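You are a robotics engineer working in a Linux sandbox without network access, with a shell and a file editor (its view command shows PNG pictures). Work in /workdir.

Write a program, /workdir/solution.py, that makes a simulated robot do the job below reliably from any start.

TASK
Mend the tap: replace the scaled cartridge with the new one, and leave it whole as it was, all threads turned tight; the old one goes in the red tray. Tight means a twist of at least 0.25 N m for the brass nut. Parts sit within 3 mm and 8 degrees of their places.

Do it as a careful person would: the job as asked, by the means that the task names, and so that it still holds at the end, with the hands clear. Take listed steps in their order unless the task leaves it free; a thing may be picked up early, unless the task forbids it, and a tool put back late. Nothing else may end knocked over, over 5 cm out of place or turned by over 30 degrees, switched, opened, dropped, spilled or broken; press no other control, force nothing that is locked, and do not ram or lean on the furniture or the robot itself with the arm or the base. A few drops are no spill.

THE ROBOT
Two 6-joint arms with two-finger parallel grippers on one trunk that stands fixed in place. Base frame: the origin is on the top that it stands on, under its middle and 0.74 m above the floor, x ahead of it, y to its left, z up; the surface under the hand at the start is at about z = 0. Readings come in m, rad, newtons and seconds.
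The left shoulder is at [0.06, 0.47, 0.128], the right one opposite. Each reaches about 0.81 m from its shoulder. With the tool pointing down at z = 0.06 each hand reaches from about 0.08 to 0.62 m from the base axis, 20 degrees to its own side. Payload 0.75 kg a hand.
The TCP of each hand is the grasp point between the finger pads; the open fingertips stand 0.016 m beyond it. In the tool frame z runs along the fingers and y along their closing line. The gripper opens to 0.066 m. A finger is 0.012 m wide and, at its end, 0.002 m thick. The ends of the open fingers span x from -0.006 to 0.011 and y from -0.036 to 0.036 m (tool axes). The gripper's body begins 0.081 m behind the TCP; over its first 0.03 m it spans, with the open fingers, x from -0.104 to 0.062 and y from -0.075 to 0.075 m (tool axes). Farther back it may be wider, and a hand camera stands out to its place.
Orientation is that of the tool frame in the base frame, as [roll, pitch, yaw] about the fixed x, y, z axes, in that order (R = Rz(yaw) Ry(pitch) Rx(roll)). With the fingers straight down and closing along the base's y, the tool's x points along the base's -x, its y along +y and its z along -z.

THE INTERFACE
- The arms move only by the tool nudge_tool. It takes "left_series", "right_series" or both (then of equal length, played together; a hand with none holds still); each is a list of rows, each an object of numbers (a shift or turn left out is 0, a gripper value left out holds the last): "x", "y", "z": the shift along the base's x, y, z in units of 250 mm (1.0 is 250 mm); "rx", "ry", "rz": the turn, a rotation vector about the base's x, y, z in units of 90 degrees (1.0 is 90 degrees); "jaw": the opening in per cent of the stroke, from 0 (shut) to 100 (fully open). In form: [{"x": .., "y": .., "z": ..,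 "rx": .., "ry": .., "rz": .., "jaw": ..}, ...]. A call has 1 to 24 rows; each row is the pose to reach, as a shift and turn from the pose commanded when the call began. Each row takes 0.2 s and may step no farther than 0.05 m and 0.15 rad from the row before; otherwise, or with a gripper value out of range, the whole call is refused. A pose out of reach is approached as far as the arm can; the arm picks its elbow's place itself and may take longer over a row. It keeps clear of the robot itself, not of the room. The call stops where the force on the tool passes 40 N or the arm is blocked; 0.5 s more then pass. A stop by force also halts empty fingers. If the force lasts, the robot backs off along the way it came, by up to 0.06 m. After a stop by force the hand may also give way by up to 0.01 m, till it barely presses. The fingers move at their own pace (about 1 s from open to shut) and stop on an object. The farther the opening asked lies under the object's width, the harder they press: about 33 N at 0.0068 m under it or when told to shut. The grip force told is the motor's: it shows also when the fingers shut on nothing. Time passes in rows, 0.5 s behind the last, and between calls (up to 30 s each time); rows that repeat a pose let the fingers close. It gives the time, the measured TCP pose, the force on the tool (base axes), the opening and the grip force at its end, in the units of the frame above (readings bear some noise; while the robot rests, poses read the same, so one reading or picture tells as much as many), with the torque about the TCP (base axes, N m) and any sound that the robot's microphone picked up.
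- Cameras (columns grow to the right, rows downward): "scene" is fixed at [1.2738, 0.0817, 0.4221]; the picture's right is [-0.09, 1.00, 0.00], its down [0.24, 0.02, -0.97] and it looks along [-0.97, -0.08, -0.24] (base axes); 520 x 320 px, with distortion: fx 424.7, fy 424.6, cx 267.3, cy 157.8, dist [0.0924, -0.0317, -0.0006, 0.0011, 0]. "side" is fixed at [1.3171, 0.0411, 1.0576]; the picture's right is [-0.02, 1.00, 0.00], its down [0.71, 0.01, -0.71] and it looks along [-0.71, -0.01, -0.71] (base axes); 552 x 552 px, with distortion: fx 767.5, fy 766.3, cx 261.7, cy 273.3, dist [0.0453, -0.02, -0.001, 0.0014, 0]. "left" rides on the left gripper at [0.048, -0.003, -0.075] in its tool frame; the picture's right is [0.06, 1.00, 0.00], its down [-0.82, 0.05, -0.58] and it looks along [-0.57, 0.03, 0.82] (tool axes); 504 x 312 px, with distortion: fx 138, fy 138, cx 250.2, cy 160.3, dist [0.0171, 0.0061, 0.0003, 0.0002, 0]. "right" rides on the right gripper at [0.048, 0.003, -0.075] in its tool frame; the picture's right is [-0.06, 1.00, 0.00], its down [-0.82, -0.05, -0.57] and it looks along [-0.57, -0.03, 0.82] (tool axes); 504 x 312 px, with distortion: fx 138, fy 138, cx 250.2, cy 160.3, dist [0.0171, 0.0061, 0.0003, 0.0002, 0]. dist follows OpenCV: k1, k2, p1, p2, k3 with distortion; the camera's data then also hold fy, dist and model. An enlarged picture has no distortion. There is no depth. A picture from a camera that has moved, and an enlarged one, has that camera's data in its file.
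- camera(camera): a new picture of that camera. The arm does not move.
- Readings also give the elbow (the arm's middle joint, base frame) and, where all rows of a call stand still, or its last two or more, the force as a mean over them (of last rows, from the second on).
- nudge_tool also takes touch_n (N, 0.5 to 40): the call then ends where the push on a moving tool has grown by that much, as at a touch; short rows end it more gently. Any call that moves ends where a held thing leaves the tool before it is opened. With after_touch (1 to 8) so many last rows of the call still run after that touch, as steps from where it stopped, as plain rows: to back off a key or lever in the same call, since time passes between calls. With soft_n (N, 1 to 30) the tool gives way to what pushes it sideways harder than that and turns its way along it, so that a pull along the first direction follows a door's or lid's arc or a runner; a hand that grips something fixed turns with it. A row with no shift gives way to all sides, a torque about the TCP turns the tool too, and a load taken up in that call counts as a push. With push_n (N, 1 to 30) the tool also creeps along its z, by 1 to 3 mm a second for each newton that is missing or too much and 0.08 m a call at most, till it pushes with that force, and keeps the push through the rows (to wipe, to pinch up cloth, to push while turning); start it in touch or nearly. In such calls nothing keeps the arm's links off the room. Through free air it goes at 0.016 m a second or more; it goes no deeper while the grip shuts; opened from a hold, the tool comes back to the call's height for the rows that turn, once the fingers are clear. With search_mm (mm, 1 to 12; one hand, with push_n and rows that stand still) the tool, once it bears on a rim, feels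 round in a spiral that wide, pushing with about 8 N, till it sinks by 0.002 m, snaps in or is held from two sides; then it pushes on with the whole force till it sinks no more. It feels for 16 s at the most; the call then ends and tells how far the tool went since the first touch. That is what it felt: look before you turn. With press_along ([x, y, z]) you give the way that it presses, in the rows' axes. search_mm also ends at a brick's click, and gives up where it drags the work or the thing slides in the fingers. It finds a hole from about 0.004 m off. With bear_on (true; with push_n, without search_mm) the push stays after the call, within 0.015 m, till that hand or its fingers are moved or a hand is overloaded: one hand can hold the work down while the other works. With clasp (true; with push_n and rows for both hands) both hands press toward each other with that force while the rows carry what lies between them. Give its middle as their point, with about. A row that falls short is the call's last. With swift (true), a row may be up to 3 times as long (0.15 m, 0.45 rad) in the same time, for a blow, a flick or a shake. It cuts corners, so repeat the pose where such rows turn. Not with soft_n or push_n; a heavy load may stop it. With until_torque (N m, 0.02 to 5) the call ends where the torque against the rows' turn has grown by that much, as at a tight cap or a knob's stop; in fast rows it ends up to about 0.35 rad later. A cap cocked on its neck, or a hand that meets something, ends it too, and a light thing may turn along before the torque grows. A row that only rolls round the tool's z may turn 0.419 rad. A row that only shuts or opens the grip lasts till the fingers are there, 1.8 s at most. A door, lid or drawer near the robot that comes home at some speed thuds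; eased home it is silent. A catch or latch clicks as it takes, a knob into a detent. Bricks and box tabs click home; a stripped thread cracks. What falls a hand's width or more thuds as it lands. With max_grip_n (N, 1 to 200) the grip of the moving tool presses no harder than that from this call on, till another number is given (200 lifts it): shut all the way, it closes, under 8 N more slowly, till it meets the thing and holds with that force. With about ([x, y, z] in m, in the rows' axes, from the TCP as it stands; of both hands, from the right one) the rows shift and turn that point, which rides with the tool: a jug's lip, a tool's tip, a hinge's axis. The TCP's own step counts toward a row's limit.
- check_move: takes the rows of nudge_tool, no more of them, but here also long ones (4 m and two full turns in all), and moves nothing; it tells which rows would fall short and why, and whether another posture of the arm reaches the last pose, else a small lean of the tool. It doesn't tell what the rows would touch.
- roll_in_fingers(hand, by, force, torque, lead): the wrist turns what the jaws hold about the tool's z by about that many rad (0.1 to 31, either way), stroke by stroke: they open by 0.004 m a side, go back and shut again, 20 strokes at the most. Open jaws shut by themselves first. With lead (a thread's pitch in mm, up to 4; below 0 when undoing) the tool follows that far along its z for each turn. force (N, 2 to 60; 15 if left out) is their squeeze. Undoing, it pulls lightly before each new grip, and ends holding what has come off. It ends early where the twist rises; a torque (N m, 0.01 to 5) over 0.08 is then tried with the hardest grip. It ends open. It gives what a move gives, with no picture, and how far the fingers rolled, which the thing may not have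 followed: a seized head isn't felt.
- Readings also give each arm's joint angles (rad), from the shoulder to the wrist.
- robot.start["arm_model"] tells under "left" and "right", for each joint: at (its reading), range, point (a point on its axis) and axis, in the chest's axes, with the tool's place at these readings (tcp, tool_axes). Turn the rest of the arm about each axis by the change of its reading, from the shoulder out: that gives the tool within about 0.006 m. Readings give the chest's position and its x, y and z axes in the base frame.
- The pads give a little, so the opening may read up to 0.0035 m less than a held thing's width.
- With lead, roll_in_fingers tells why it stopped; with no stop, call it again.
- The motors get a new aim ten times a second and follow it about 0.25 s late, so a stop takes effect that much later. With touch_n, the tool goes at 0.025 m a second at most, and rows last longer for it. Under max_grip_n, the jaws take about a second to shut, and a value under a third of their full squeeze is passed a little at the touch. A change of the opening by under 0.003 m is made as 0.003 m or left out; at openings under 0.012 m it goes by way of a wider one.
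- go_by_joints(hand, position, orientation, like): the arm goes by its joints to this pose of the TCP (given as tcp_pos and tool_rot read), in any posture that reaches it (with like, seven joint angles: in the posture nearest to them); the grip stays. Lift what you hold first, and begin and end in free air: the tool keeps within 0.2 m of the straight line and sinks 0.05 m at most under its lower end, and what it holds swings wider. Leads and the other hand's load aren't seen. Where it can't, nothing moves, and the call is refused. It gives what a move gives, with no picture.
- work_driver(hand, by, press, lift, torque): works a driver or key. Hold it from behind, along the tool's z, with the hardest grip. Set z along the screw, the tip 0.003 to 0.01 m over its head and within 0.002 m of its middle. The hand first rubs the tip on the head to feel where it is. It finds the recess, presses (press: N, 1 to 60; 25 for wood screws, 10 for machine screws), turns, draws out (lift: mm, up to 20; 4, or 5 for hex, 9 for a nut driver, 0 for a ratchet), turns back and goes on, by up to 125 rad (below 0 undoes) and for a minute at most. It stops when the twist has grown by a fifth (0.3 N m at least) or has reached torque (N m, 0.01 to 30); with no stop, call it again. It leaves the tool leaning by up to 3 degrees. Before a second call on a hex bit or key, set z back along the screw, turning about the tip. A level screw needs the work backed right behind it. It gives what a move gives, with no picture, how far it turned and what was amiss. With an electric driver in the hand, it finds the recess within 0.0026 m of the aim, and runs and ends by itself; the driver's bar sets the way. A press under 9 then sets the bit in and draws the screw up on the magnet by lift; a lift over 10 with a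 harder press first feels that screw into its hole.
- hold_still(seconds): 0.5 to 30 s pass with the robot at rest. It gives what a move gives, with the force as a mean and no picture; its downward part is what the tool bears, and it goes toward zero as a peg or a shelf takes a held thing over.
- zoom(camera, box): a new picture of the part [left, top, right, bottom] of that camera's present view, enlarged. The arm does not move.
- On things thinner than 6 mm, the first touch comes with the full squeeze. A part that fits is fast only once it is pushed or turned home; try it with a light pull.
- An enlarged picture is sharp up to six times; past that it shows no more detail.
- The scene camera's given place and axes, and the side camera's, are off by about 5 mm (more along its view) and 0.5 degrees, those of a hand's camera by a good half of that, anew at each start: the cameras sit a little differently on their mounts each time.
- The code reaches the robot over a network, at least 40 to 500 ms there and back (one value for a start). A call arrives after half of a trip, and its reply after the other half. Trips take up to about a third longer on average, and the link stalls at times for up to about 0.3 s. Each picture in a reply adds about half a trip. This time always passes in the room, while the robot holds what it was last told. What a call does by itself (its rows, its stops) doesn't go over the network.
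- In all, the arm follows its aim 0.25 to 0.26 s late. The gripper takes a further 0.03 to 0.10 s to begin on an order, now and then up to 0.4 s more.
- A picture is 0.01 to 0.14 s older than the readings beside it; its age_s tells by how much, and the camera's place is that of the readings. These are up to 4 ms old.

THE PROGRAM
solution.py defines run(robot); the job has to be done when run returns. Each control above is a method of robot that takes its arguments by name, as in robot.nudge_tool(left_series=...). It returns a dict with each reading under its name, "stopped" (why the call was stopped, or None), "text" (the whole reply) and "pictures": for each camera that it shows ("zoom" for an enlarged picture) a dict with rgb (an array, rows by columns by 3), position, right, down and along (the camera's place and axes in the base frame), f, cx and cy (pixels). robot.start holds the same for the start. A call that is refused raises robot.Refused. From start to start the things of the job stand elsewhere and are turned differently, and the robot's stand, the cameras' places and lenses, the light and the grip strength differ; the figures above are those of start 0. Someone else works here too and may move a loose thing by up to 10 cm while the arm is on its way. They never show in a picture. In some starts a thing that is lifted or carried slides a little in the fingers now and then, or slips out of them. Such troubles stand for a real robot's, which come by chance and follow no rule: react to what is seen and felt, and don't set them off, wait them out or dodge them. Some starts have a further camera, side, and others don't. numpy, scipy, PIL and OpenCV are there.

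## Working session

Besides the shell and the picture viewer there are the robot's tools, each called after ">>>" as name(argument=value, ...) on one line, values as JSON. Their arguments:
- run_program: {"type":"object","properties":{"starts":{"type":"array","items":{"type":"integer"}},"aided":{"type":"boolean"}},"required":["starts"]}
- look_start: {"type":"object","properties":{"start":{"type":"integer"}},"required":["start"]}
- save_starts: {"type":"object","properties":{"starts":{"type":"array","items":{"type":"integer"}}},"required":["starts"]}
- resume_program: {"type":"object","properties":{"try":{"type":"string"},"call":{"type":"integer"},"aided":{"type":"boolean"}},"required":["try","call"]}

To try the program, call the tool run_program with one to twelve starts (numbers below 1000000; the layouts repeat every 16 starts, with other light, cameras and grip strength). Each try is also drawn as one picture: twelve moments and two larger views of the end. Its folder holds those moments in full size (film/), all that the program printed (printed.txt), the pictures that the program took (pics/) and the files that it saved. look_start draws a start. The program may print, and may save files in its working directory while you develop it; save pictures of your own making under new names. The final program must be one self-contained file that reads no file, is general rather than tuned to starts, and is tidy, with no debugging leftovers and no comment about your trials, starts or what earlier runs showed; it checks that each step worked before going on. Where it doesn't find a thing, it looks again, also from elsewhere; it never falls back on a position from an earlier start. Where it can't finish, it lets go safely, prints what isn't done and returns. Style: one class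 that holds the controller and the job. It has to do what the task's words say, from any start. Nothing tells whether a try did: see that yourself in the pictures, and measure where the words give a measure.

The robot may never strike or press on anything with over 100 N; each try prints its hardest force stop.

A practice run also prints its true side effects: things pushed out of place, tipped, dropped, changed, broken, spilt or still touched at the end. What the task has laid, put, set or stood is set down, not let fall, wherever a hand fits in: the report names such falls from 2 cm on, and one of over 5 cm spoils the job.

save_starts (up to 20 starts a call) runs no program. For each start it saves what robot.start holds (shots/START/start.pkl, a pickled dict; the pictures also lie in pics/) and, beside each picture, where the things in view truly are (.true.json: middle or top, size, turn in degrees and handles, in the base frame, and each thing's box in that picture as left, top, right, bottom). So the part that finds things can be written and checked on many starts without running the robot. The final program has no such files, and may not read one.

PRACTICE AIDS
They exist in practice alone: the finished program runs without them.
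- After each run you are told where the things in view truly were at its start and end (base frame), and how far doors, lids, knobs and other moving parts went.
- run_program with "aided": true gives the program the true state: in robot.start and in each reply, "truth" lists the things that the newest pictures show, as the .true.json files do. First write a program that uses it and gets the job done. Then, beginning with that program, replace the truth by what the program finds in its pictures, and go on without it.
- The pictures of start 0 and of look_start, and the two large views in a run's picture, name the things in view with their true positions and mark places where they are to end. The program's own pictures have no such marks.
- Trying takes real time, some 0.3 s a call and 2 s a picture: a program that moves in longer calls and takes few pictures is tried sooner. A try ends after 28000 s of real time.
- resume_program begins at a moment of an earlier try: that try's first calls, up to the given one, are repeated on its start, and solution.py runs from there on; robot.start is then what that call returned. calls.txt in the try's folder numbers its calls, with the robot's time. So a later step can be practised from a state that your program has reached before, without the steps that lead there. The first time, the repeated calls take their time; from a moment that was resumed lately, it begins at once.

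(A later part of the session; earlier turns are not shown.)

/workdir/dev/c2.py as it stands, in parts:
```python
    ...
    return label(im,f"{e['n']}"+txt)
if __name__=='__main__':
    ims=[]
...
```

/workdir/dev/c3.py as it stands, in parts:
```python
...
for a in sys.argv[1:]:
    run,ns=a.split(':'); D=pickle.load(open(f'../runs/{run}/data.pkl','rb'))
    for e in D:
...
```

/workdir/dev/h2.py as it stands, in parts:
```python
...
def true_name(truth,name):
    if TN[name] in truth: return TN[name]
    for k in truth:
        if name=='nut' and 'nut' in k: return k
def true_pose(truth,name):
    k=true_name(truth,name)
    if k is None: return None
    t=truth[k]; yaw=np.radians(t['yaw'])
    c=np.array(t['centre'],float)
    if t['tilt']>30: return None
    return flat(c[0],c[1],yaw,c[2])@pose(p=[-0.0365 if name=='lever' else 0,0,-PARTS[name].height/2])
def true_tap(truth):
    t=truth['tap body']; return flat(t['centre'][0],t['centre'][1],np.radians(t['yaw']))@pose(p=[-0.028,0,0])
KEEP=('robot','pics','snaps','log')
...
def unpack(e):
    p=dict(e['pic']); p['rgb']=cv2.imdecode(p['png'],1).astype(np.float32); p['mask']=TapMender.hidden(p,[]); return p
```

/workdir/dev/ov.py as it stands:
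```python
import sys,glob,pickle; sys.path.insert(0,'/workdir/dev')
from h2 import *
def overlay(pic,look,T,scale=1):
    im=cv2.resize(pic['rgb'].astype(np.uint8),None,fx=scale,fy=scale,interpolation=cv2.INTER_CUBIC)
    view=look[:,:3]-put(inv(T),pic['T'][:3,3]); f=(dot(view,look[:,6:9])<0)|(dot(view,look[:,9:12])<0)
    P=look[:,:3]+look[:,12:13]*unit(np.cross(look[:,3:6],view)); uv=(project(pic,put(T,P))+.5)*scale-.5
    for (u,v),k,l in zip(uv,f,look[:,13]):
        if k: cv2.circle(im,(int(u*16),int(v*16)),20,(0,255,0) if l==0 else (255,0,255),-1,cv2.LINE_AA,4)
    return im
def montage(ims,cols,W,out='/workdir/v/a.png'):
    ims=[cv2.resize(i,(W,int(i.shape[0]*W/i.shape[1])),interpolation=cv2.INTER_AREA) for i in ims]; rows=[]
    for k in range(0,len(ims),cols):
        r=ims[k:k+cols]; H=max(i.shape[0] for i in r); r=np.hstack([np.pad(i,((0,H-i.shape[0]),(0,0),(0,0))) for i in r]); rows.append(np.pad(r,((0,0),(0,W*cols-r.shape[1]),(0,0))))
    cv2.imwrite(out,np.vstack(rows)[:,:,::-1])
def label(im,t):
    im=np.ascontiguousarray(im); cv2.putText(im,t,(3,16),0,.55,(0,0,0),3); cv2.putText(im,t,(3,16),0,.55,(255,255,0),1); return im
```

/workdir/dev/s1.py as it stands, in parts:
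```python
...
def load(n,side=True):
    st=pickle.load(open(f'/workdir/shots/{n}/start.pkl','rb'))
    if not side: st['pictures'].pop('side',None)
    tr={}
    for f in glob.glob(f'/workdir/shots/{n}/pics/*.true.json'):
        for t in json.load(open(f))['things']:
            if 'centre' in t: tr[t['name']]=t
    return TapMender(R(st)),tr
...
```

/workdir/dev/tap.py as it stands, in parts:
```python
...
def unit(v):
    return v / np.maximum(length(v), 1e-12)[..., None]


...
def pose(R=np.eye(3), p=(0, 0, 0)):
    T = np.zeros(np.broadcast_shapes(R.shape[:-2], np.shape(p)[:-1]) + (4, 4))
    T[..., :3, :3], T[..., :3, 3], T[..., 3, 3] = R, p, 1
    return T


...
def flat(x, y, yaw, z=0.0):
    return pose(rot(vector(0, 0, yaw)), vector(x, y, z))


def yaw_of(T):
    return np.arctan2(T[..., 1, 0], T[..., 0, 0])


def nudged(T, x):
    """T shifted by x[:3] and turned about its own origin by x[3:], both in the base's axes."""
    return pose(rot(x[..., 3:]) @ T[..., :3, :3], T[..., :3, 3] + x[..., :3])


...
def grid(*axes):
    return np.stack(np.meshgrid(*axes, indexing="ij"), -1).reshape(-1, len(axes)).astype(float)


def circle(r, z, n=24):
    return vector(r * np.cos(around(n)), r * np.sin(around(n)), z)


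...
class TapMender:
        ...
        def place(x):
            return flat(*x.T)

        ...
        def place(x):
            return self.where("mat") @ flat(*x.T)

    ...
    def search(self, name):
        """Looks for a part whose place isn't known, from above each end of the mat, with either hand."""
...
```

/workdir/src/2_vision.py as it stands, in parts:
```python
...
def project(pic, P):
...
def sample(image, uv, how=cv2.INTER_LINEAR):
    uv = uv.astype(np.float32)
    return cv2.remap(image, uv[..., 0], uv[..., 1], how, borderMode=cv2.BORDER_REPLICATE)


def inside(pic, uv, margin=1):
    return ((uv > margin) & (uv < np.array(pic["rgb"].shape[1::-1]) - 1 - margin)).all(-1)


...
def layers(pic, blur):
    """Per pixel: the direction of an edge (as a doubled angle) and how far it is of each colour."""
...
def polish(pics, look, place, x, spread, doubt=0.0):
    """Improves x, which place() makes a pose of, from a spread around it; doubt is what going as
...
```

View /workdir/v/a.png

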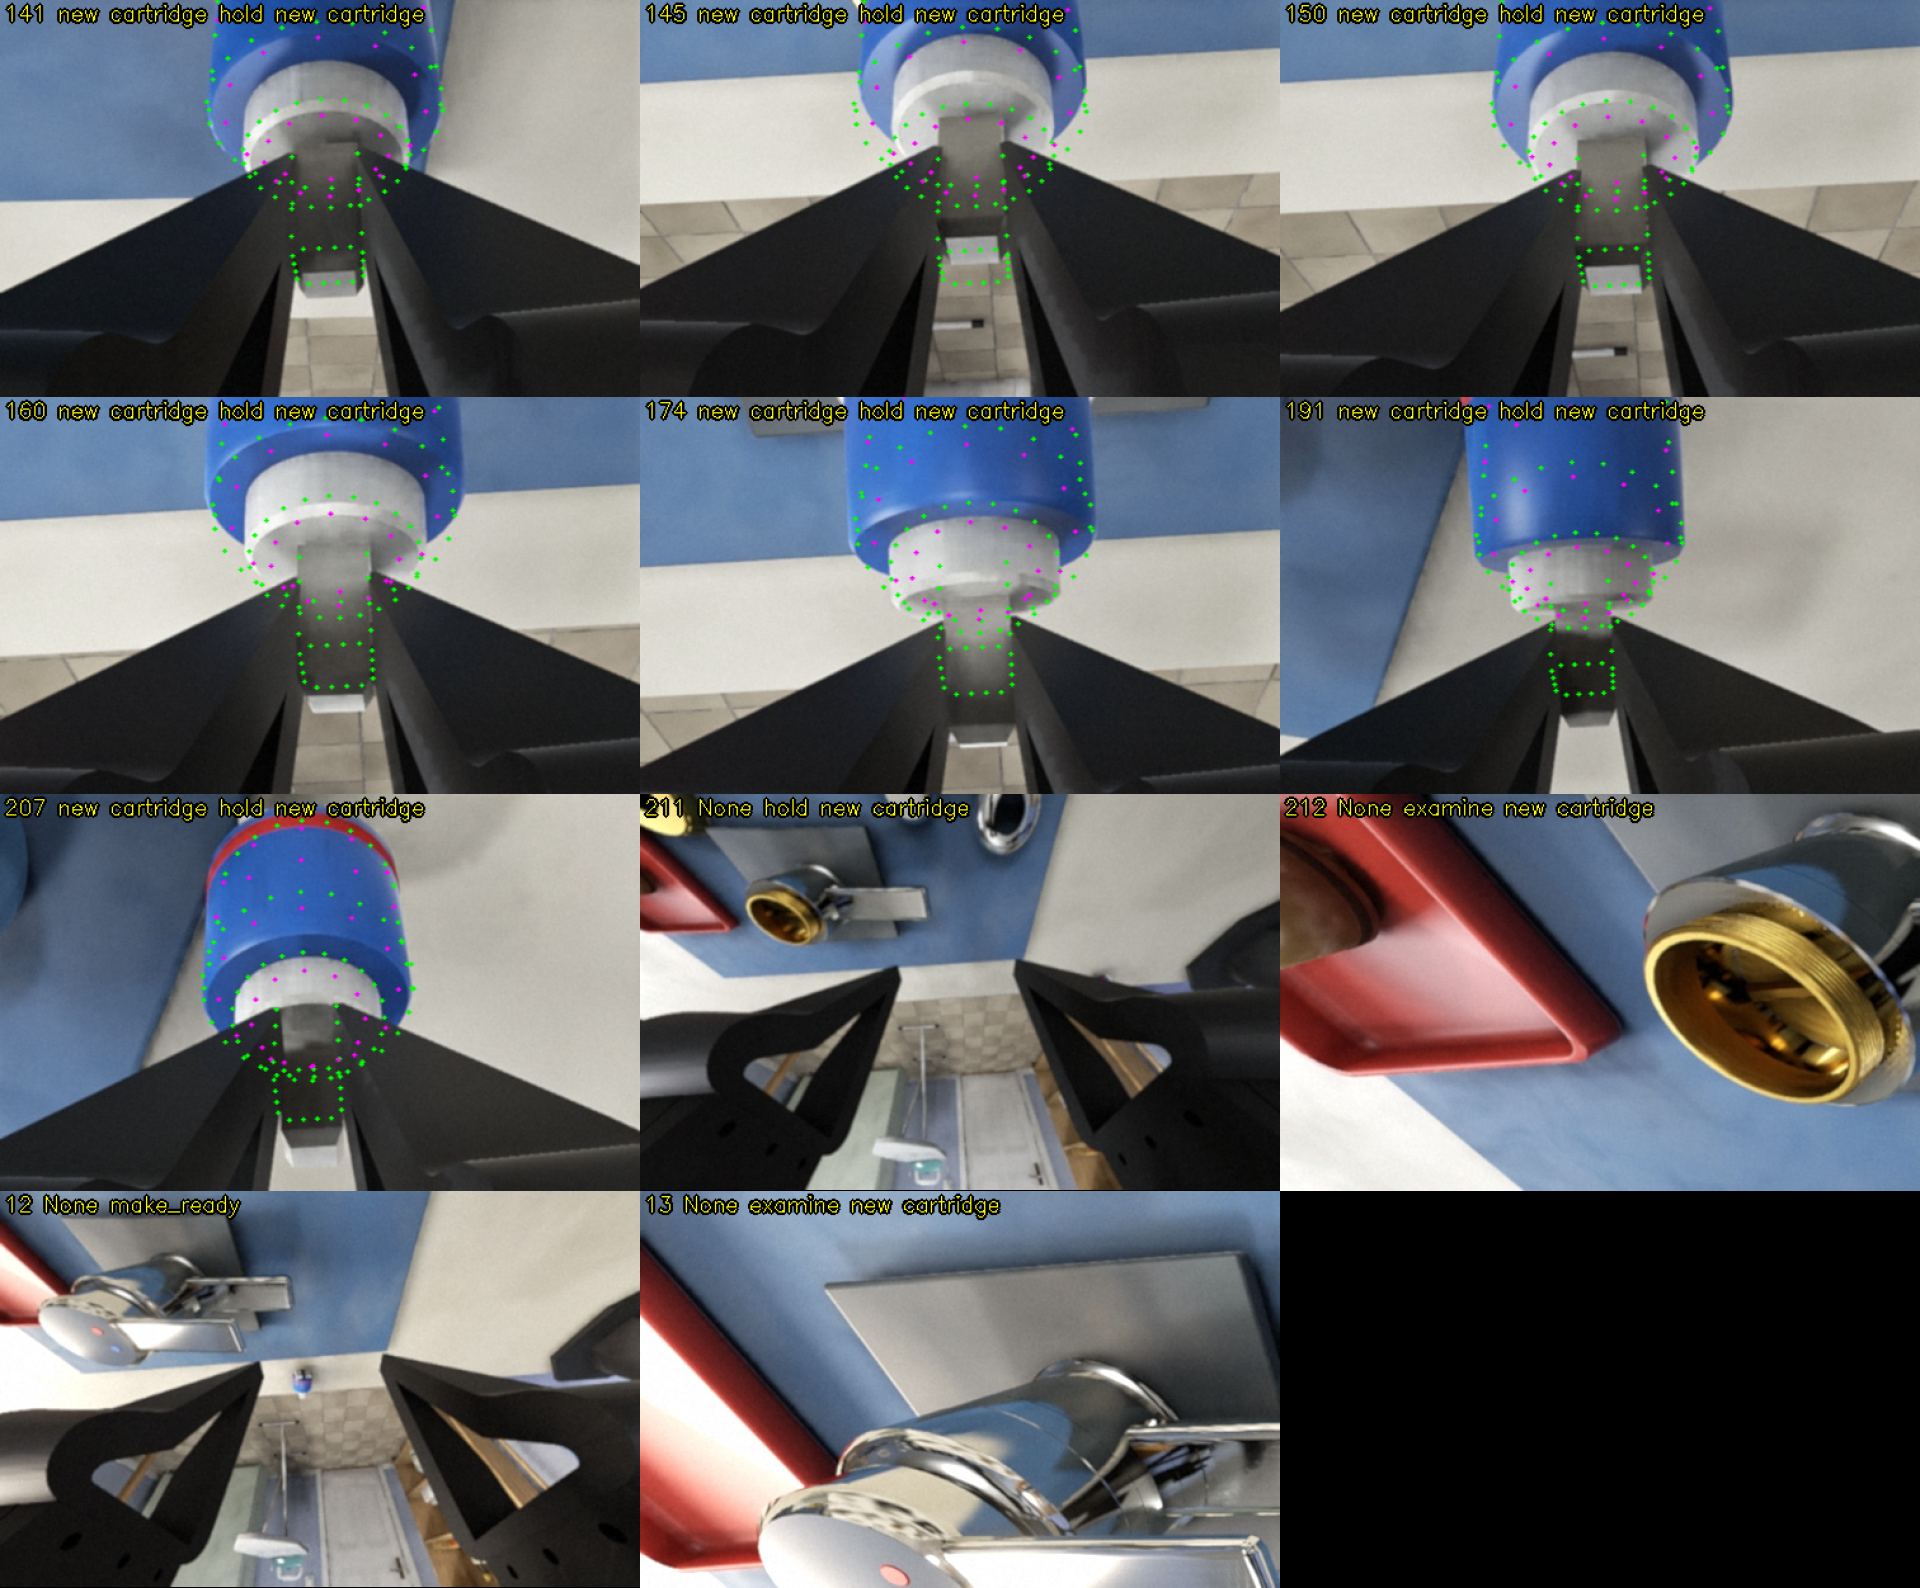

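```bash
cd /workdir/dev; cat > cal.py <<'E'
from ov import *
import os
def dataset(runs,name,held=None):
    out=[]
    for r in runs:
        for e in pickle.load(open(r+'/data.pkl','rb')):
            if e['kind']!='zoom' or not e['tag'].endswith(name) or not e['truth']: continue
            k=true_name(e['truth'],name)
            if k is None or k not in e['fresh']: continue
            h=e['held']==name
            if held is not None and h!=held: continue
            e['run']=os.path.basename(r); e['true']=e['truth'][k]
            e['frame']=flat(*e['state'][AT['plate']])@inv(true_tap(e['truth'])); e['frame']=flat(0,0,0)@pose(p=put(e['frame'],e['truth']['tap body']['centre'])-e['truth']['tap body']['centre'])
            T=true_pose(e['truth'],name); e['T']=None if T is None else e['frame']@T
            out.append(e)
    return out
RUNS=sorted(glob.glob('/workdir/runs/02[5-9]_*')+glob.glob('/workdir/runs/0[3-9]*_*')); RUNS=[r for r in RUNS if os.path.exists(r+'/data.pkl')]
def fit(e,name,look,p):
    T=e['T']
    if e['held']==name:
        T=p['tool']@e['hold']; mid=[0.0365 if name=='lever' else 0,0,PARTS[name].height/2]
        yaw=yaw_of(T); T=flat(0,0,yaw); T[:3,3]=put(e['frame'],e['true']['centre'])-put(T,mid)
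        sp=[.001,.001,.001,.02,.02,.02]
    else: sp=[.0015,.0015,.0005,.003,.003,.04]
    c=pose(p=[0,0,PARTS[name].height*.7]); place=lambda x:nudged(T@c,x)@inv(c)
    s,x=polish([p],look,place,np.zeros(6),np.array(sp),0.004)
    return s,place(x[None])[0],x
def radon(p,T,rs,zs):
    n=48; out=circle(1,0,n); al=np.cross(UP,out); maps=layers(p,0)
    g=grid(rs,zs); P=out[None]*g[:,0,None,None]+UP*g[:,1,None,None]
    uv=project(p,put(T,P.reshape(-1,3))).reshape(len(g),n,2); uv2=project(p,put(T,(P+1e-4*al).reshape(-1,3))).reshape(len(g),n,2)
    dx,dy=np.moveaxis(unit(uv2-uv),-1,0); m=sample(maps[...,:2].copy(),uv); ok=inside(p,uv)&(sample(p['mask'],uv,cv2.INTER_NEAREST)==0)
    v=(m[...,0]*(dx*dx-dy*dy)+m[...,1]*2*dx*dy)*ok
    near=out@put(inv(T),p['T'][:3,3])>0.015
    return np.array([[v[:,k].sum(1),ok[:,k].sum(1)] for k in(near,~near)]).reshape(2,2,len(rs),len(zs))
if __name__=='__main__':
    import matplotlib; matplotlib.use('Agg'); import matplotlib.pyplot as plt
    names=sys.argv[1:]; fig,ax=plt.subplots(len(names),3,figsize=(18,9*len(names)),squeeze=False)
    for name,a in zip(names,ax):
        D=[e for e in dataset(RUNS,name) if e['true']['tilt']<=2]; part=PARTS[name]
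        rs=np.arange(.003,part.radius+.003,.00025); zs=np.arange(-.002,part.height+.003,.00025); acc=0; X=[]
        for e in D:
            p=unpack(e); s,T,x=fit(e,name,LOOKS[name],p)
            if s>.35: acc=acc+radon(p,T,rs,zs); X.append(np.r_[s,x*1e3])
        print(name,len(D),len(X),np.mean(X,0),np.std(X,0))
        for i,(v,w) in enumerate((acc[0],acc[1],acc[0]+acc[1])):
            a[i].imshow((v/np.maximum(w,1)).T,origin='lower',extent=np.array([rs[0],rs[-1],zs[0],zs[-1]])*1e3+[-.125,.125,-.125,.125],vmin=0,cmap='inferno'); a[i].set_title(name+' '+('near','far','all')[i])
            a[i].set_xticks(np.arange(4,rs[-1]*1e3,2)); a[i].set_yticks(np.arange(0,zs[-1]*1e3,2)); a[i].grid(alpha=.25)
    plt.tight_layout(); plt.savefig('/workdir/v/a.png',dpi=90)
E
python3 -c "import matplotlib" ; time python3 cal.py "new cartridge" dome
```

```text
Traceback (most recent call last):
  File "<string>", line 1, in <module>
    import matplotlib
ModuleNotFoundError: No module named 'matplotlib'
Traceback (most recent call last):
  File "/workdir/dev/cal.py", line 37, in <module>
    import matplotlib; matplotlib.use('Agg'); import matplotlib.pyplot as plt
    ^^^^^^^^^^^^^^^^^
ModuleNotFoundError: No module named 'matplotlib'

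real	0m0.413s
user	0m0.562s
sys	0m0.048s
```

View /workdir/v/a.png

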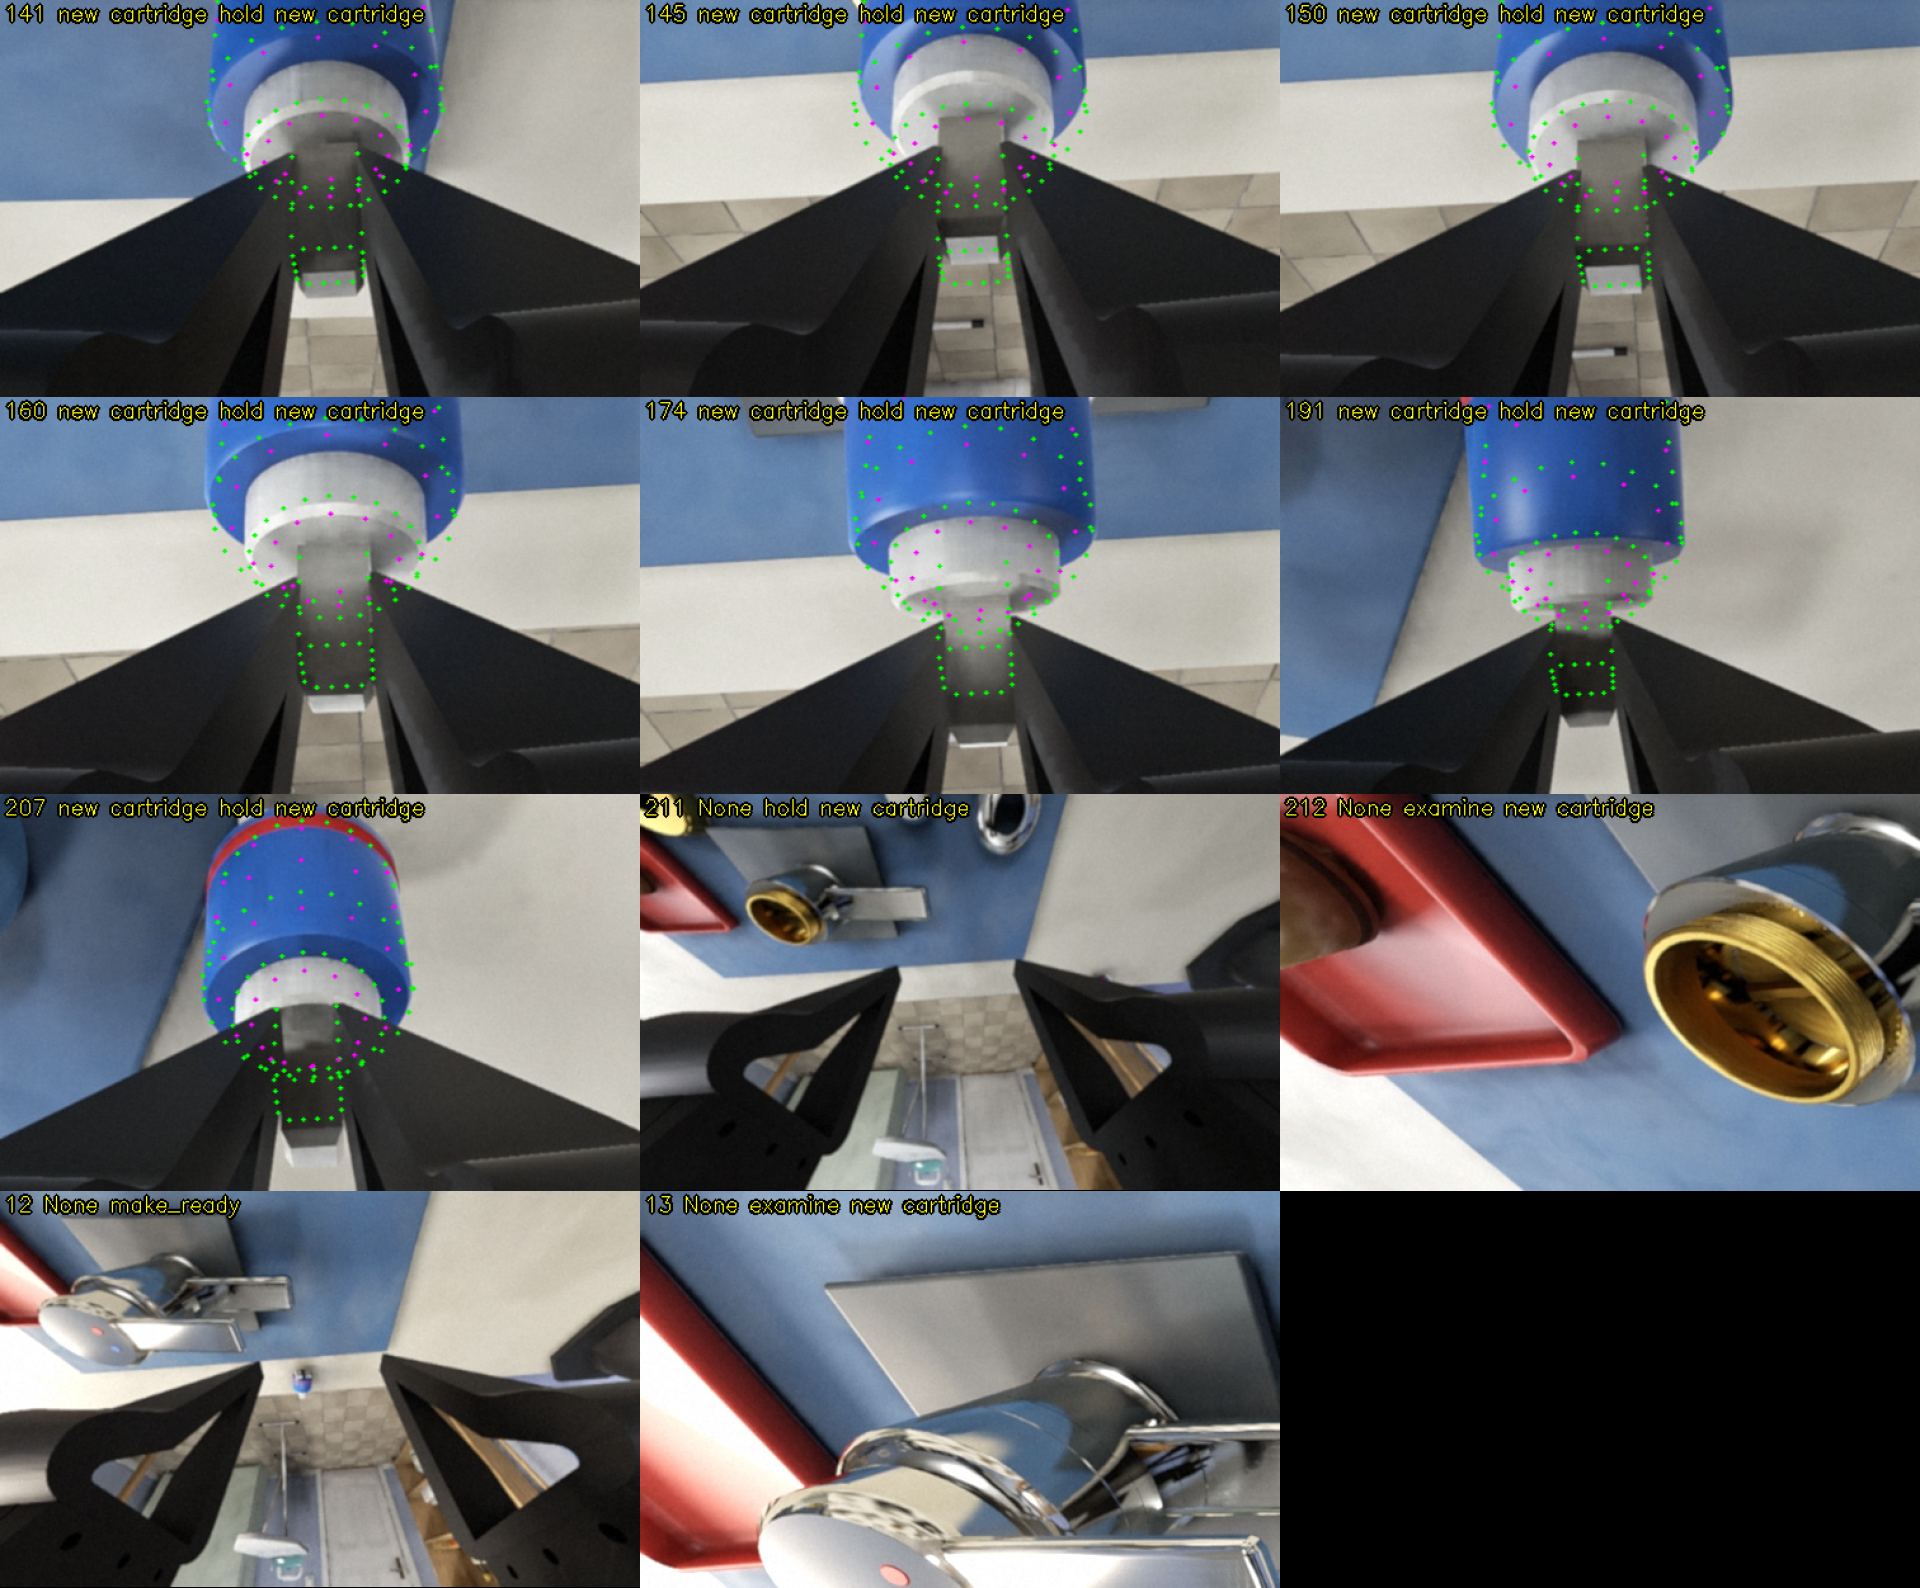

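```bash
cd /workdir/dev; python3 - <<'E'
s=open('cal.py').read(); a=s.index("if __name__")
s=s[:a]+'''def one(name):
    D=[e for e in dataset(RUNS,name) if e['true']['tilt']<=2]; part=PARTS[name]
    rs=np.arange(.003,part.radius+.003,.00025); zs=np.arange(-.002,part.height+.003,.00025); acc=0; X=[]
    for e in D:
        p=unpack(e); s,T,x=fit(e,name,LOOKS[name],p)
        if s>.35: acc=acc+radon(p,T,rs,zs); X.append(np.r_[s*100,x*1e3])
    print(name,len(D),len(X),np.mean(X,0),np.std(X,0)); ims=[]
    for i,(v,w) in enumerate((acc[0],acc[1])):
        m=(v/np.maximum(w,1)).T[::-1]; im=cv2.applyColorMap((m.clip(0,.8)/.8*255).astype(np.uint8),cv2.COLORMAP_INFERNO)[:,:,::-1]
        im=np.ascontiguousarray(np.pad(cv2.resize(im,None,fx=3,fy=3,interpolation=cv2.INTER_NEAREST),((0,20),(25,0),(0,0))))
        for r in range(4,int(rs[-1]*1e3),2):
            x=25+int((r/1e3-rs[0])/.00025*3+1); cv2.putText(im,str(r),(x-7,im.shape[0]-5),0,.35,(255,255,255)); im[:-20:6,x]=(0,200,255)
        for z in range(0,int(zs[-1]*1e3),2):
            y=int((zs[-1]-z/1e3)/.00025*3+1); cv2.putText(im,str(z),(2,y+4),0,.35,(255,255,255)); im[y,25::6]=(0,200,255)
        ims.append(label(im,name[:8]+' '+('near','far')[i]))
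    return np.hstack(ims)
if __name__=='__main__':
    from multiprocessing import Pool
    ims=Pool(2).map(one,sys.argv[1:]); H=max(i.shape[0] for i in ims)
    cv2.imwrite('/workdir/v/a.png',np.hstack([np.pad(i,((H-i.shape[0],0),(0,0),(0,0))) for i in ims])[:,:,::-1])
'''
open('cal.py','w').write(s)
E
time OMP_NUM_THREADS=1 python3 cal.py "new cartridge" dome nut
```

```text
new cartridge 176 171 [55.8 -0.1 -0.4  0.1  0.6 -4.   8.3] [13.   0.7  0.8  0.5  9.8 11.8 17.4]
dome 50 49 [79.9 -0.2 -0.1  0.4  0.5 -6.7 -5.3] [ 5.4  0.6  1.   0.7 10.5 11.8 25.3]
nut 46 45 [91.9  0.1 -0.3  0.6  3.5 -3.1 -3. ] [ 3.7  0.6  0.9  0.4  7.7  9.5 16.8]
real	0m37.301s
user	0m49.060s
sys	0m2.854s
```

View /workdir/v/a.png

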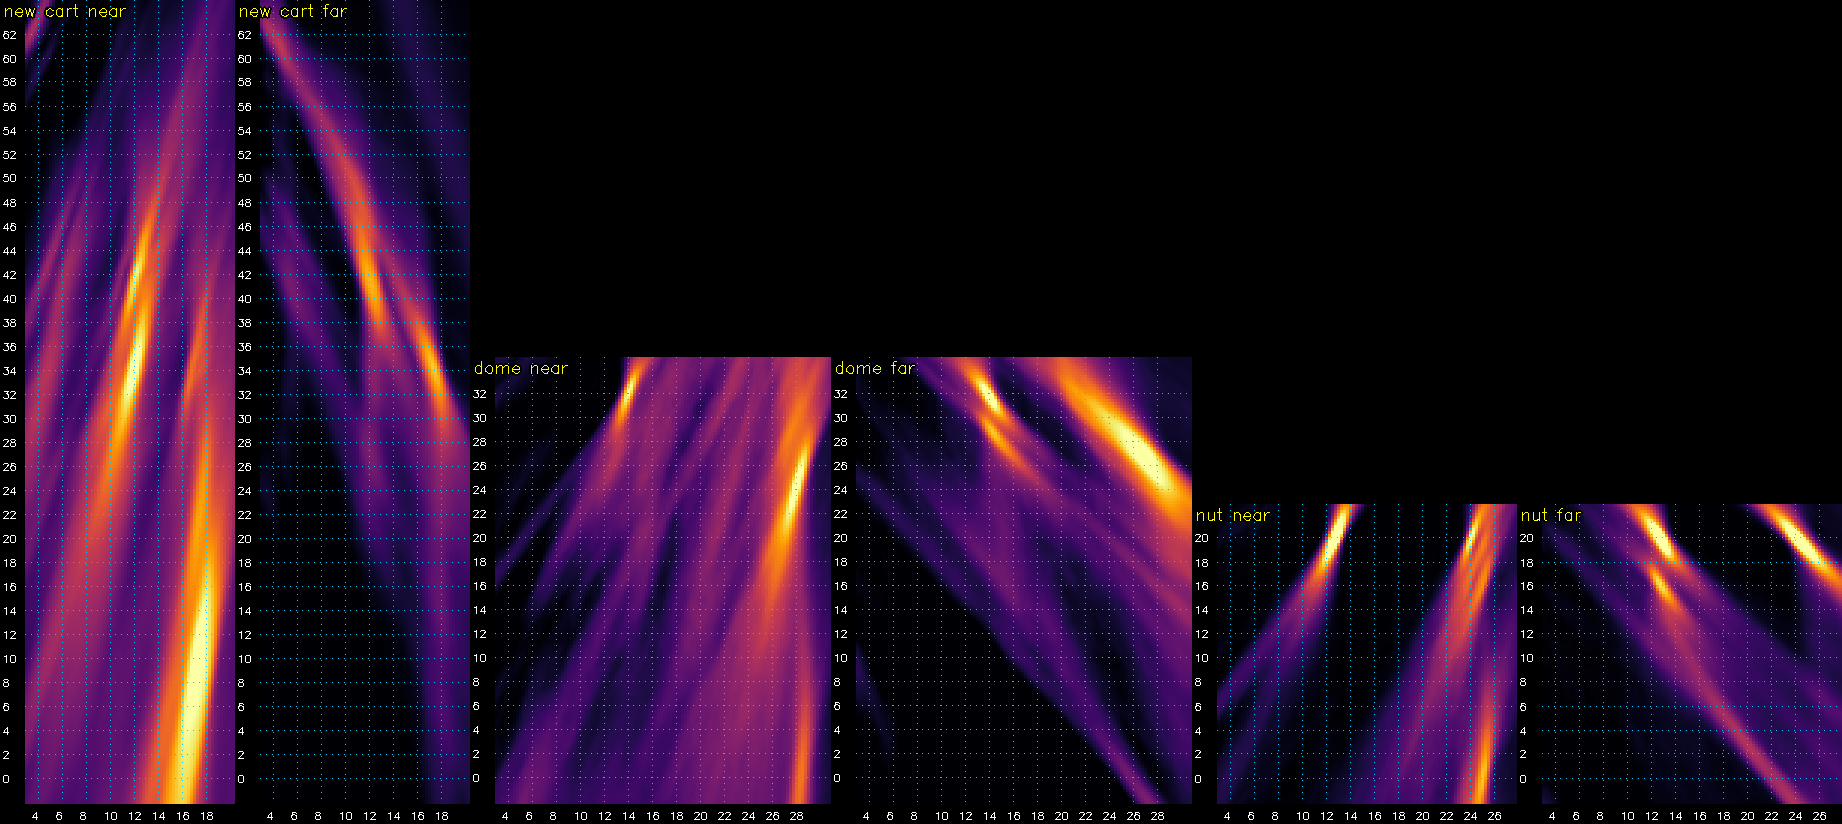

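```bash
cd /workdir; for r in 027_start5 028_start1 028_start2 028_start3 028_start14 028_start6; do f=runs/$r/full.txt; [ -f $f ] || f=runs/$r/printed.txt; echo == $r; python3 - $f <<'E'
import sys,re,numpy as np
for l in open(sys.argv[1]):
    m=re.search(r'err before \[(.*?)\] after \[(.*?)\] tilt (\d+)',l)
    if m:
        a,b=[np.array(m[i].split(),float) for i in(1,2)]
        if np.linalg.norm(a)>2.6 or int(m[3])>2: print(l[:150].rstrip())
    elif any(k in l for k in('lowered','bore','spin -')) : print(l[:130].rstrip())
E
done 2>&1 | grep -v "spin -5" | head -120
```

```text
== 027_start5
[26 71s] hold lever 0.51 d [-0.1  2.2] 0.7 err before [ 2.3 -0.  -2.9] after [ 2.  -0.  -0.2] tilt 0 est 1
[102 238s] hold nut 0.93 d [-0.3  0.3] -0.6 err before [ 2.3 -2.9 -0.5] after [ 2.  -2.9 -0.3] tilt 1 est 1
[120 276s] hold old cartridge 0.33 d [0. 0.] 0.0 err before [-0.4  2.8 -0.2] after [-0.4  2.8 -0.2] tilt 1 est 0
[144 326s] hold new cartridge 0.48 d [-0.9  1.2] -0.8 err before [0.7 0.6 0.8] after [0.2 0.6 1.9] tilt 4 est 1
[148 335s] lowered new cartridge high -1.4 r [ -1.7   0.5 135.7] tilt [20.   0.1] hd -0 F [1.6, 0.5, -1.8] Mz 0.03 w 0.0078
[153 347s] lowered new cartridge high 0.8 r [ -1.2  -1.1 137.9] tilt [ 0.1 20.2] hd 90 F [1.0, 2.0, 3.6] Mz 0.03 w 0.0078
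[158 360s] lowered new cartridge high -0.3 r [ -2.1   0.2 136.8] tilt [20.4  0.3] hd -0 F [1.5, 4.9, -0.7] Mz 0.04 w 0.0078
[161 362s] hold new cartridge 0.49 d [ 0.5 -1.3] 0.0 err before [0.6 0.3 1.5] after [1.1 0.3 0.2] tilt 3 est 0
[164 365s] hold new cartridge 0.50 d [-0.1 -0. ] -0.2 err before [1.1 1.1 0.3] after [1.1 1.1 0.3] tilt 3 est 0
[166 371s] lowered new cartridge high -0.2 r [ -1.9   0.3 135.8] tilt [20.1 -0. ] hd -0 F [0.8, 1.1, -1.4] Mz 0.05 w 0.0078
[171 383s] lowered new cartridge high 2.0 r [ -0.8  -0.8 138. ] tilt [-0.  20.4] hd 90 F [1.1, 1.0, 4.3] Mz 0.01 w 0.0078
[176 396s] lowered new cartridge high -0.3 r [ -1.1  -0.  135.7] tilt [19.7  0. ] hd -0 F [0.4, 1.5, 2.3] Mz 0.01 w 0.0078
[208 460s] lowered nut high 0.5 r [  1.6   1.4 114.2] tilt [-2.1 -1.2] hd 30 F [-0.4, 0.7, -1.8] Mz -0.01 w 0.049
[247 544s] spin -3.44 r [ -2.1   0.8 113.2] tilt [-0.5  0.1] hd -17 F [0.4, 1.7, 0.0] Mz -0.3 w 0.0486
[255 557s] spin -0.06 r [  0.7   0.3 113. ] tilt [0.3 0.2] hd 177 F [0.3, 2.4, 2.5] Mz -0.47 w 0.049
[279 606s] lowered dome high -0.4 r [  0.5   0.6 111.3] tilt [ 0.6 -0.1] hd 15 F [-0.1, 0.2, 2.5] Mz 0.0 w 0.0546
[294 633s] hold lever 0.49 d [-1.8  2. ] -1.6 err before [ 2.4 -1.  -0.3] after [ 1.1 -1.   0.8] tilt 0 est 2
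[302 650s] lowered lever high -1.6 r [  0.    0.1 144.4] tilt [-1.1  0. ] hd -0 F [-0.2, -0.6, 0.1] Mz 0.0 w 0.0452
== 028_start1
[145 308s] hold new cartridge 0.41 d [1.1 5.4] -0.2 err before [-2.6 -0.6 -3.5] after [-1.4 -0.6  1.8] tilt 2 est 0
[157 331s] lowered new cartridge high 19.6 r [  0.5  -1.8 160.1] tilt [  0.1 -25.3] hd -90 F [-0.1, -0.2, 0.3] Mz -0.02 w 0.008
[160 332s] hold new cartridge 0.37 d [ 5.9 -2.9] -0.7 err before [-5.3 -0.7  5.7] after [ 1.  -0.7  2.6] tilt 16 est 1
[164 337s] hold new cartridge 0.45 d [ 0.2 -1.6] -0.8 err before [ 0.6 -0.6  3.5] after [ 1.1 -0.6  1.8] tilt 16 est 1
[171 353s] lowered new cartridge high 14.9 r [  0.4  -9.9 154.1] tilt [  0.1 -23.8] hd -90 F [-2.4, -1.3, -1.7] Mz -0.03 w 0.008
[174 355s] hold new cartridge 0.40 d [ 5.9 -6.6] 7.4 err before [-1.6 -0.2  5.8] after [ 0.8 -0.2  0.9] tilt 31 est 7
[179 361s] hold new cartridge 0.42 d [ 0.6 -0.3] 0.9 err before [-0.   0.9  0.5] after [0.2 0.9 0.4] tilt 24 est 1
[186 378s] lowered new cartridge high 15.4 r [  0.4  -9.7 151.9] tilt [  0.2 -31. ] hd -90 F [1.0, 2.3, 2.4] Mz -0.01 w 0.008
[191 389s] hold new cartridge 0.47 d [ 4.4 -3.7] 6.8 err before [-0.1 -1.6  4.6] after [ 1.2 -1.6  2.9] tilt 33 est 7
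[207 415s] hold new cartridge 0.52 d [ 3.1 -1.7] 3.9 err before [-0.9 -2.6  2.9] after [ 0.1 -2.6  1.6] tilt 19 est 4
== 028_start2
[189 352s] lowered new cartridge high 3.2 r [  0.2   3.8 139.1] tilt [  0.  -27.6] hd -90 F [1.3, 1.0, 0.8] Mz 0.0 w 0.0078
[194 362s] lowered new cartridge high 1.3 r [  5.3   0.2 137.3] tilt [-26.6  -0.2] hd 180 F [-3.1, -5.5, -2.8] Mz 0.05 w 0.0078
[203 373s] hold new cartridge 0.42 d [-0.3  0.3] -0.2 err before [-0.4  0.4  0.7] after [-0.6  0.4  0.9] tilt 3 est 0
[208 384s] lowered new cartridge high 3.9 r [ -0.3   5.  139.2] tilt [  0.1 -29.1] hd -90 F [0.9, 1.5, 0.9] Mz 0.02 w 0.0078
[213 395s] lowered new cartridge high -1.9 r [  5.3  -0.1 133.4] tilt [-28.8   0.1] hd 180 F [-2.2, -3.5, -0.4] Mz 0.06 w 0.0078
[242 443s] lowered nut high 0.2 r [  0.2   2.1 116.2] tilt [-1.7 -7.2] hd -105 F [1.1, 2.2, 1.4] Mz -0.01 w 0.0485
[283 516s] spin -2.18 r [ -0.6   1.  112.3] tilt [-0.   0.5] hd -53 F [-2.3, -1.6, -0.1] Mz -0.55 w 0.0488
[291 525s] spin -0.05 r [  0.3   0.8 112.4] tilt [0.2 0.1] hd 69 F [0.2, 1.6, 6.6] Mz -0.45 w 0.0492
[317 565s] lowered dome high 1.9 r [ -0.5  -2.2 115. ] tilt [-2.1 -8.5] hd -105 F [-0.7, -1.6, -1.3] Mz 0.0 w 0.0548
[345 604s] lowered lever high -0.4 r [ -0.3   0.3 143.9] tilt [-0.1 -0.3] hd 180 F [3.6, 4.1, 4.6] Mz -0.04 w 0.0451
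[355 623s] bore 24 r [  0.5   3.7 160.8] tilt [-0.1 -5. ] hd -91 F [-1.9, -2.9, -1.7] Mz -0.02 w 0.0
== 028_start3
[152 279s] lowered new cartridge high 4.2 r [ -0.6   0.7 140.7] tilt [ -0.1 -25.8] hd -90 F [1.4, 0.7, -0.7] Mz 0.02 w 0.0079
[157 290s] lowered new cartridge high -0.2 r [  2.5   0.3 136.4] tilt [-24.7  -0.2] hd -180 F [-1.2, -0.3, -0.1] Mz 0.02 w 0.0079
[181 325s] lowered nut high 1.5 r [  0.1   0.9 114.8] tilt [-0.1 -8. ] hd -90 F [2.2, 1.9, 1.4] Mz 0.0 w 0.0491
[223 398s] spin -2.22 r [ -0.1   0.3 112.4] tilt [-0.1  0.1] hd -55 F [-3.1, -0.8, -0.2] Mz -0.54 w 0.0485
[233 410s] spin -0.05 r [  0.1  -0.2 113.2] tilt [ 0.  -0.1] hd 69 F [-1.5, -1.2, 0.5] Mz -0.53 w 0.0497
[261 453s] lowered dome high 1.3 r [ -0.1   1.7 113. ] tilt [-1.8 -7.2] hd -105 F [1.5, 2.0, 1.0] Mz -0.01 w 0.0546
[290 493s] lowered lever high 1.8 r [  0.2   1.3 145. ] tilt [ 0.1 -0.4] hd -180 F [5.4, 5.9, 7.8] Mz 0.0 w 0.0454
[300 511s] bore 24 r [ -0.9   1.7 161.1] tilt [-0.1 -5.7] hd -91 F [1.8, 2.5, 3.5] Mz -0.01 w 0.0
== 028_start14
[24 59s] hold lever 0.43 d [0.3 0.5] -2.2 err before [-1.   0.4 -3.3] after [-0.1  0.4 -1.4] tilt 5 est 3
[151 284s] lowered new cartridge high 2.6 r [  0.6   0.1 138.9] tilt [ 0.1 -9.1] hd -90 F [0.8, 1.4, 2.3] Mz -0.01 w 0.0078
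[156 294s] lowered new cartridge high 1.5 r [  1.4   0.6 137.8] tilt [-8.7 -0.8] hd 180 F [5.0, 4.3, 7.0] Mz -0.02 w 0.0078
[164 303s] hold new cartridge 0.45 d [-0.9 -0.4] -1.3 err before [1.8 0.5 2.4] after [1.6 0.5 1.9] tilt 5 est 1
[169 312s] lowered new cartridge high 1.4 r [  0.1  -0.7 141.6] tilt [-0.1 -5.1] hd -90 F [1.8, 2.5, 1.7] Mz 0.01 w 0.0078
[174 322s] lowered new cartridge high -2.0 r [ -0.3   0.7 138.3] tilt [-4.7 -0.2] hd 180 F [1.0, 0.5, 0.4] Mz 0.03 w 0.0078
[201 363s] lowered nut high 0.4 r [  0.4   1.2 116.5] tilt [ 0.2 -7.6] hd -90 F [2.4, 2.5, 3.2] Mz -0.01 w 0.0491
[245 441s] spin -3.21 r [  1.2   1.5 111. ] tilt [-0.1  0.6] hd -112 F [-1.7, -0.8, 0.6] Mz -0.43 w 0.0486
[254 453s] spin -0.06 r [  0.9   0.1 114.8] tilt [ 0.2 -0.1] hd 68 F [0.9, 1.3, 1.3] Mz -0.42 w 0.0486
[283 497s] lowered dome high 0.1 r [  1.1   1.5 111.8] tilt [ 0.1 -6.7] hd -90 F [-2.4, -2.0, -1.2] Mz 0.03 w 0.0546
[301 526s] hold lever 0.45 d [-1.2  3.1] -1.4 err before [ 0.7  1.9 -3.4] after [-0.2  1.9  0.5] tilt 2 est 1
[309 536s] lowered lever high 0.2 r [  0.4  -0.3 146.3] tilt [ 0.6 -0.3] hd -180 F [4.8, 3.9, 7.3] Mz 0.02 w 0.0452
[319 554s] bore 24 r [ -0.6   1.8 161. ] tilt [-1.4 -5.3] hd -92 F [-1.9, -0.6, 1.1] Mz 0.03 w 0.0
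== 028_start6
[154 287s] lowered new cartridge high 2.7 r [ -3.5  -0.5 139.7] tilt [30.   0.2] hd 0 F [-0.1, 1.4, -0.5] Mz -0.04 w 0.0078
[159 297s] lowered new cartridge high -1.1 r [ -0.2  -5.7 136.1] tilt [ 0.3 29.1] hd 90 F [-1.3, -0.6, 0.5] Mz -0.08 w 0.0078
[186 339s] lowered nut high 2.4 r [ -0.1  -0.2 117.1] tilt [0.7 0.3] hd 30 F [0.3, 0.3, 1.7] Mz 0.01 w 0.049
[227 411s] spin -3.11 r [ -5.   -0.7 114. ] tilt [-1.  -0.3] hd 2 F [-6.4, -9.9, 2.8] Mz -0.58 w 0.0479
[236 422s] spin -0.07 r [ -0.3  -0.2 112.9] tilt [-0.2 -0.1] hd 176 F [-0.1, 0.4, 0.4] Mz -0.54 w 0.049
[263 467s] lowered dome high 1.6 r [  1.3   0.7 110.8] tilt [ 0.1 -0.1] hd 30 F [-0.2, -0.1, -2.0] Mz 0.01 w 0.0547
[288 503s] lowered lever high 1.9 r [  1.   -0.2 145.7] tilt [0.2 0.2] hd -0 F [-0.6, -0.8, 2.7] Mz 0.0 w 0.0452
[299 522s] bore 24 r [ -2.5  -0.6 163. ] tilt [5.1 1.5] hd 16 F [1.8, 2.0, 1.3] Mz 0.0 w 0.0
```

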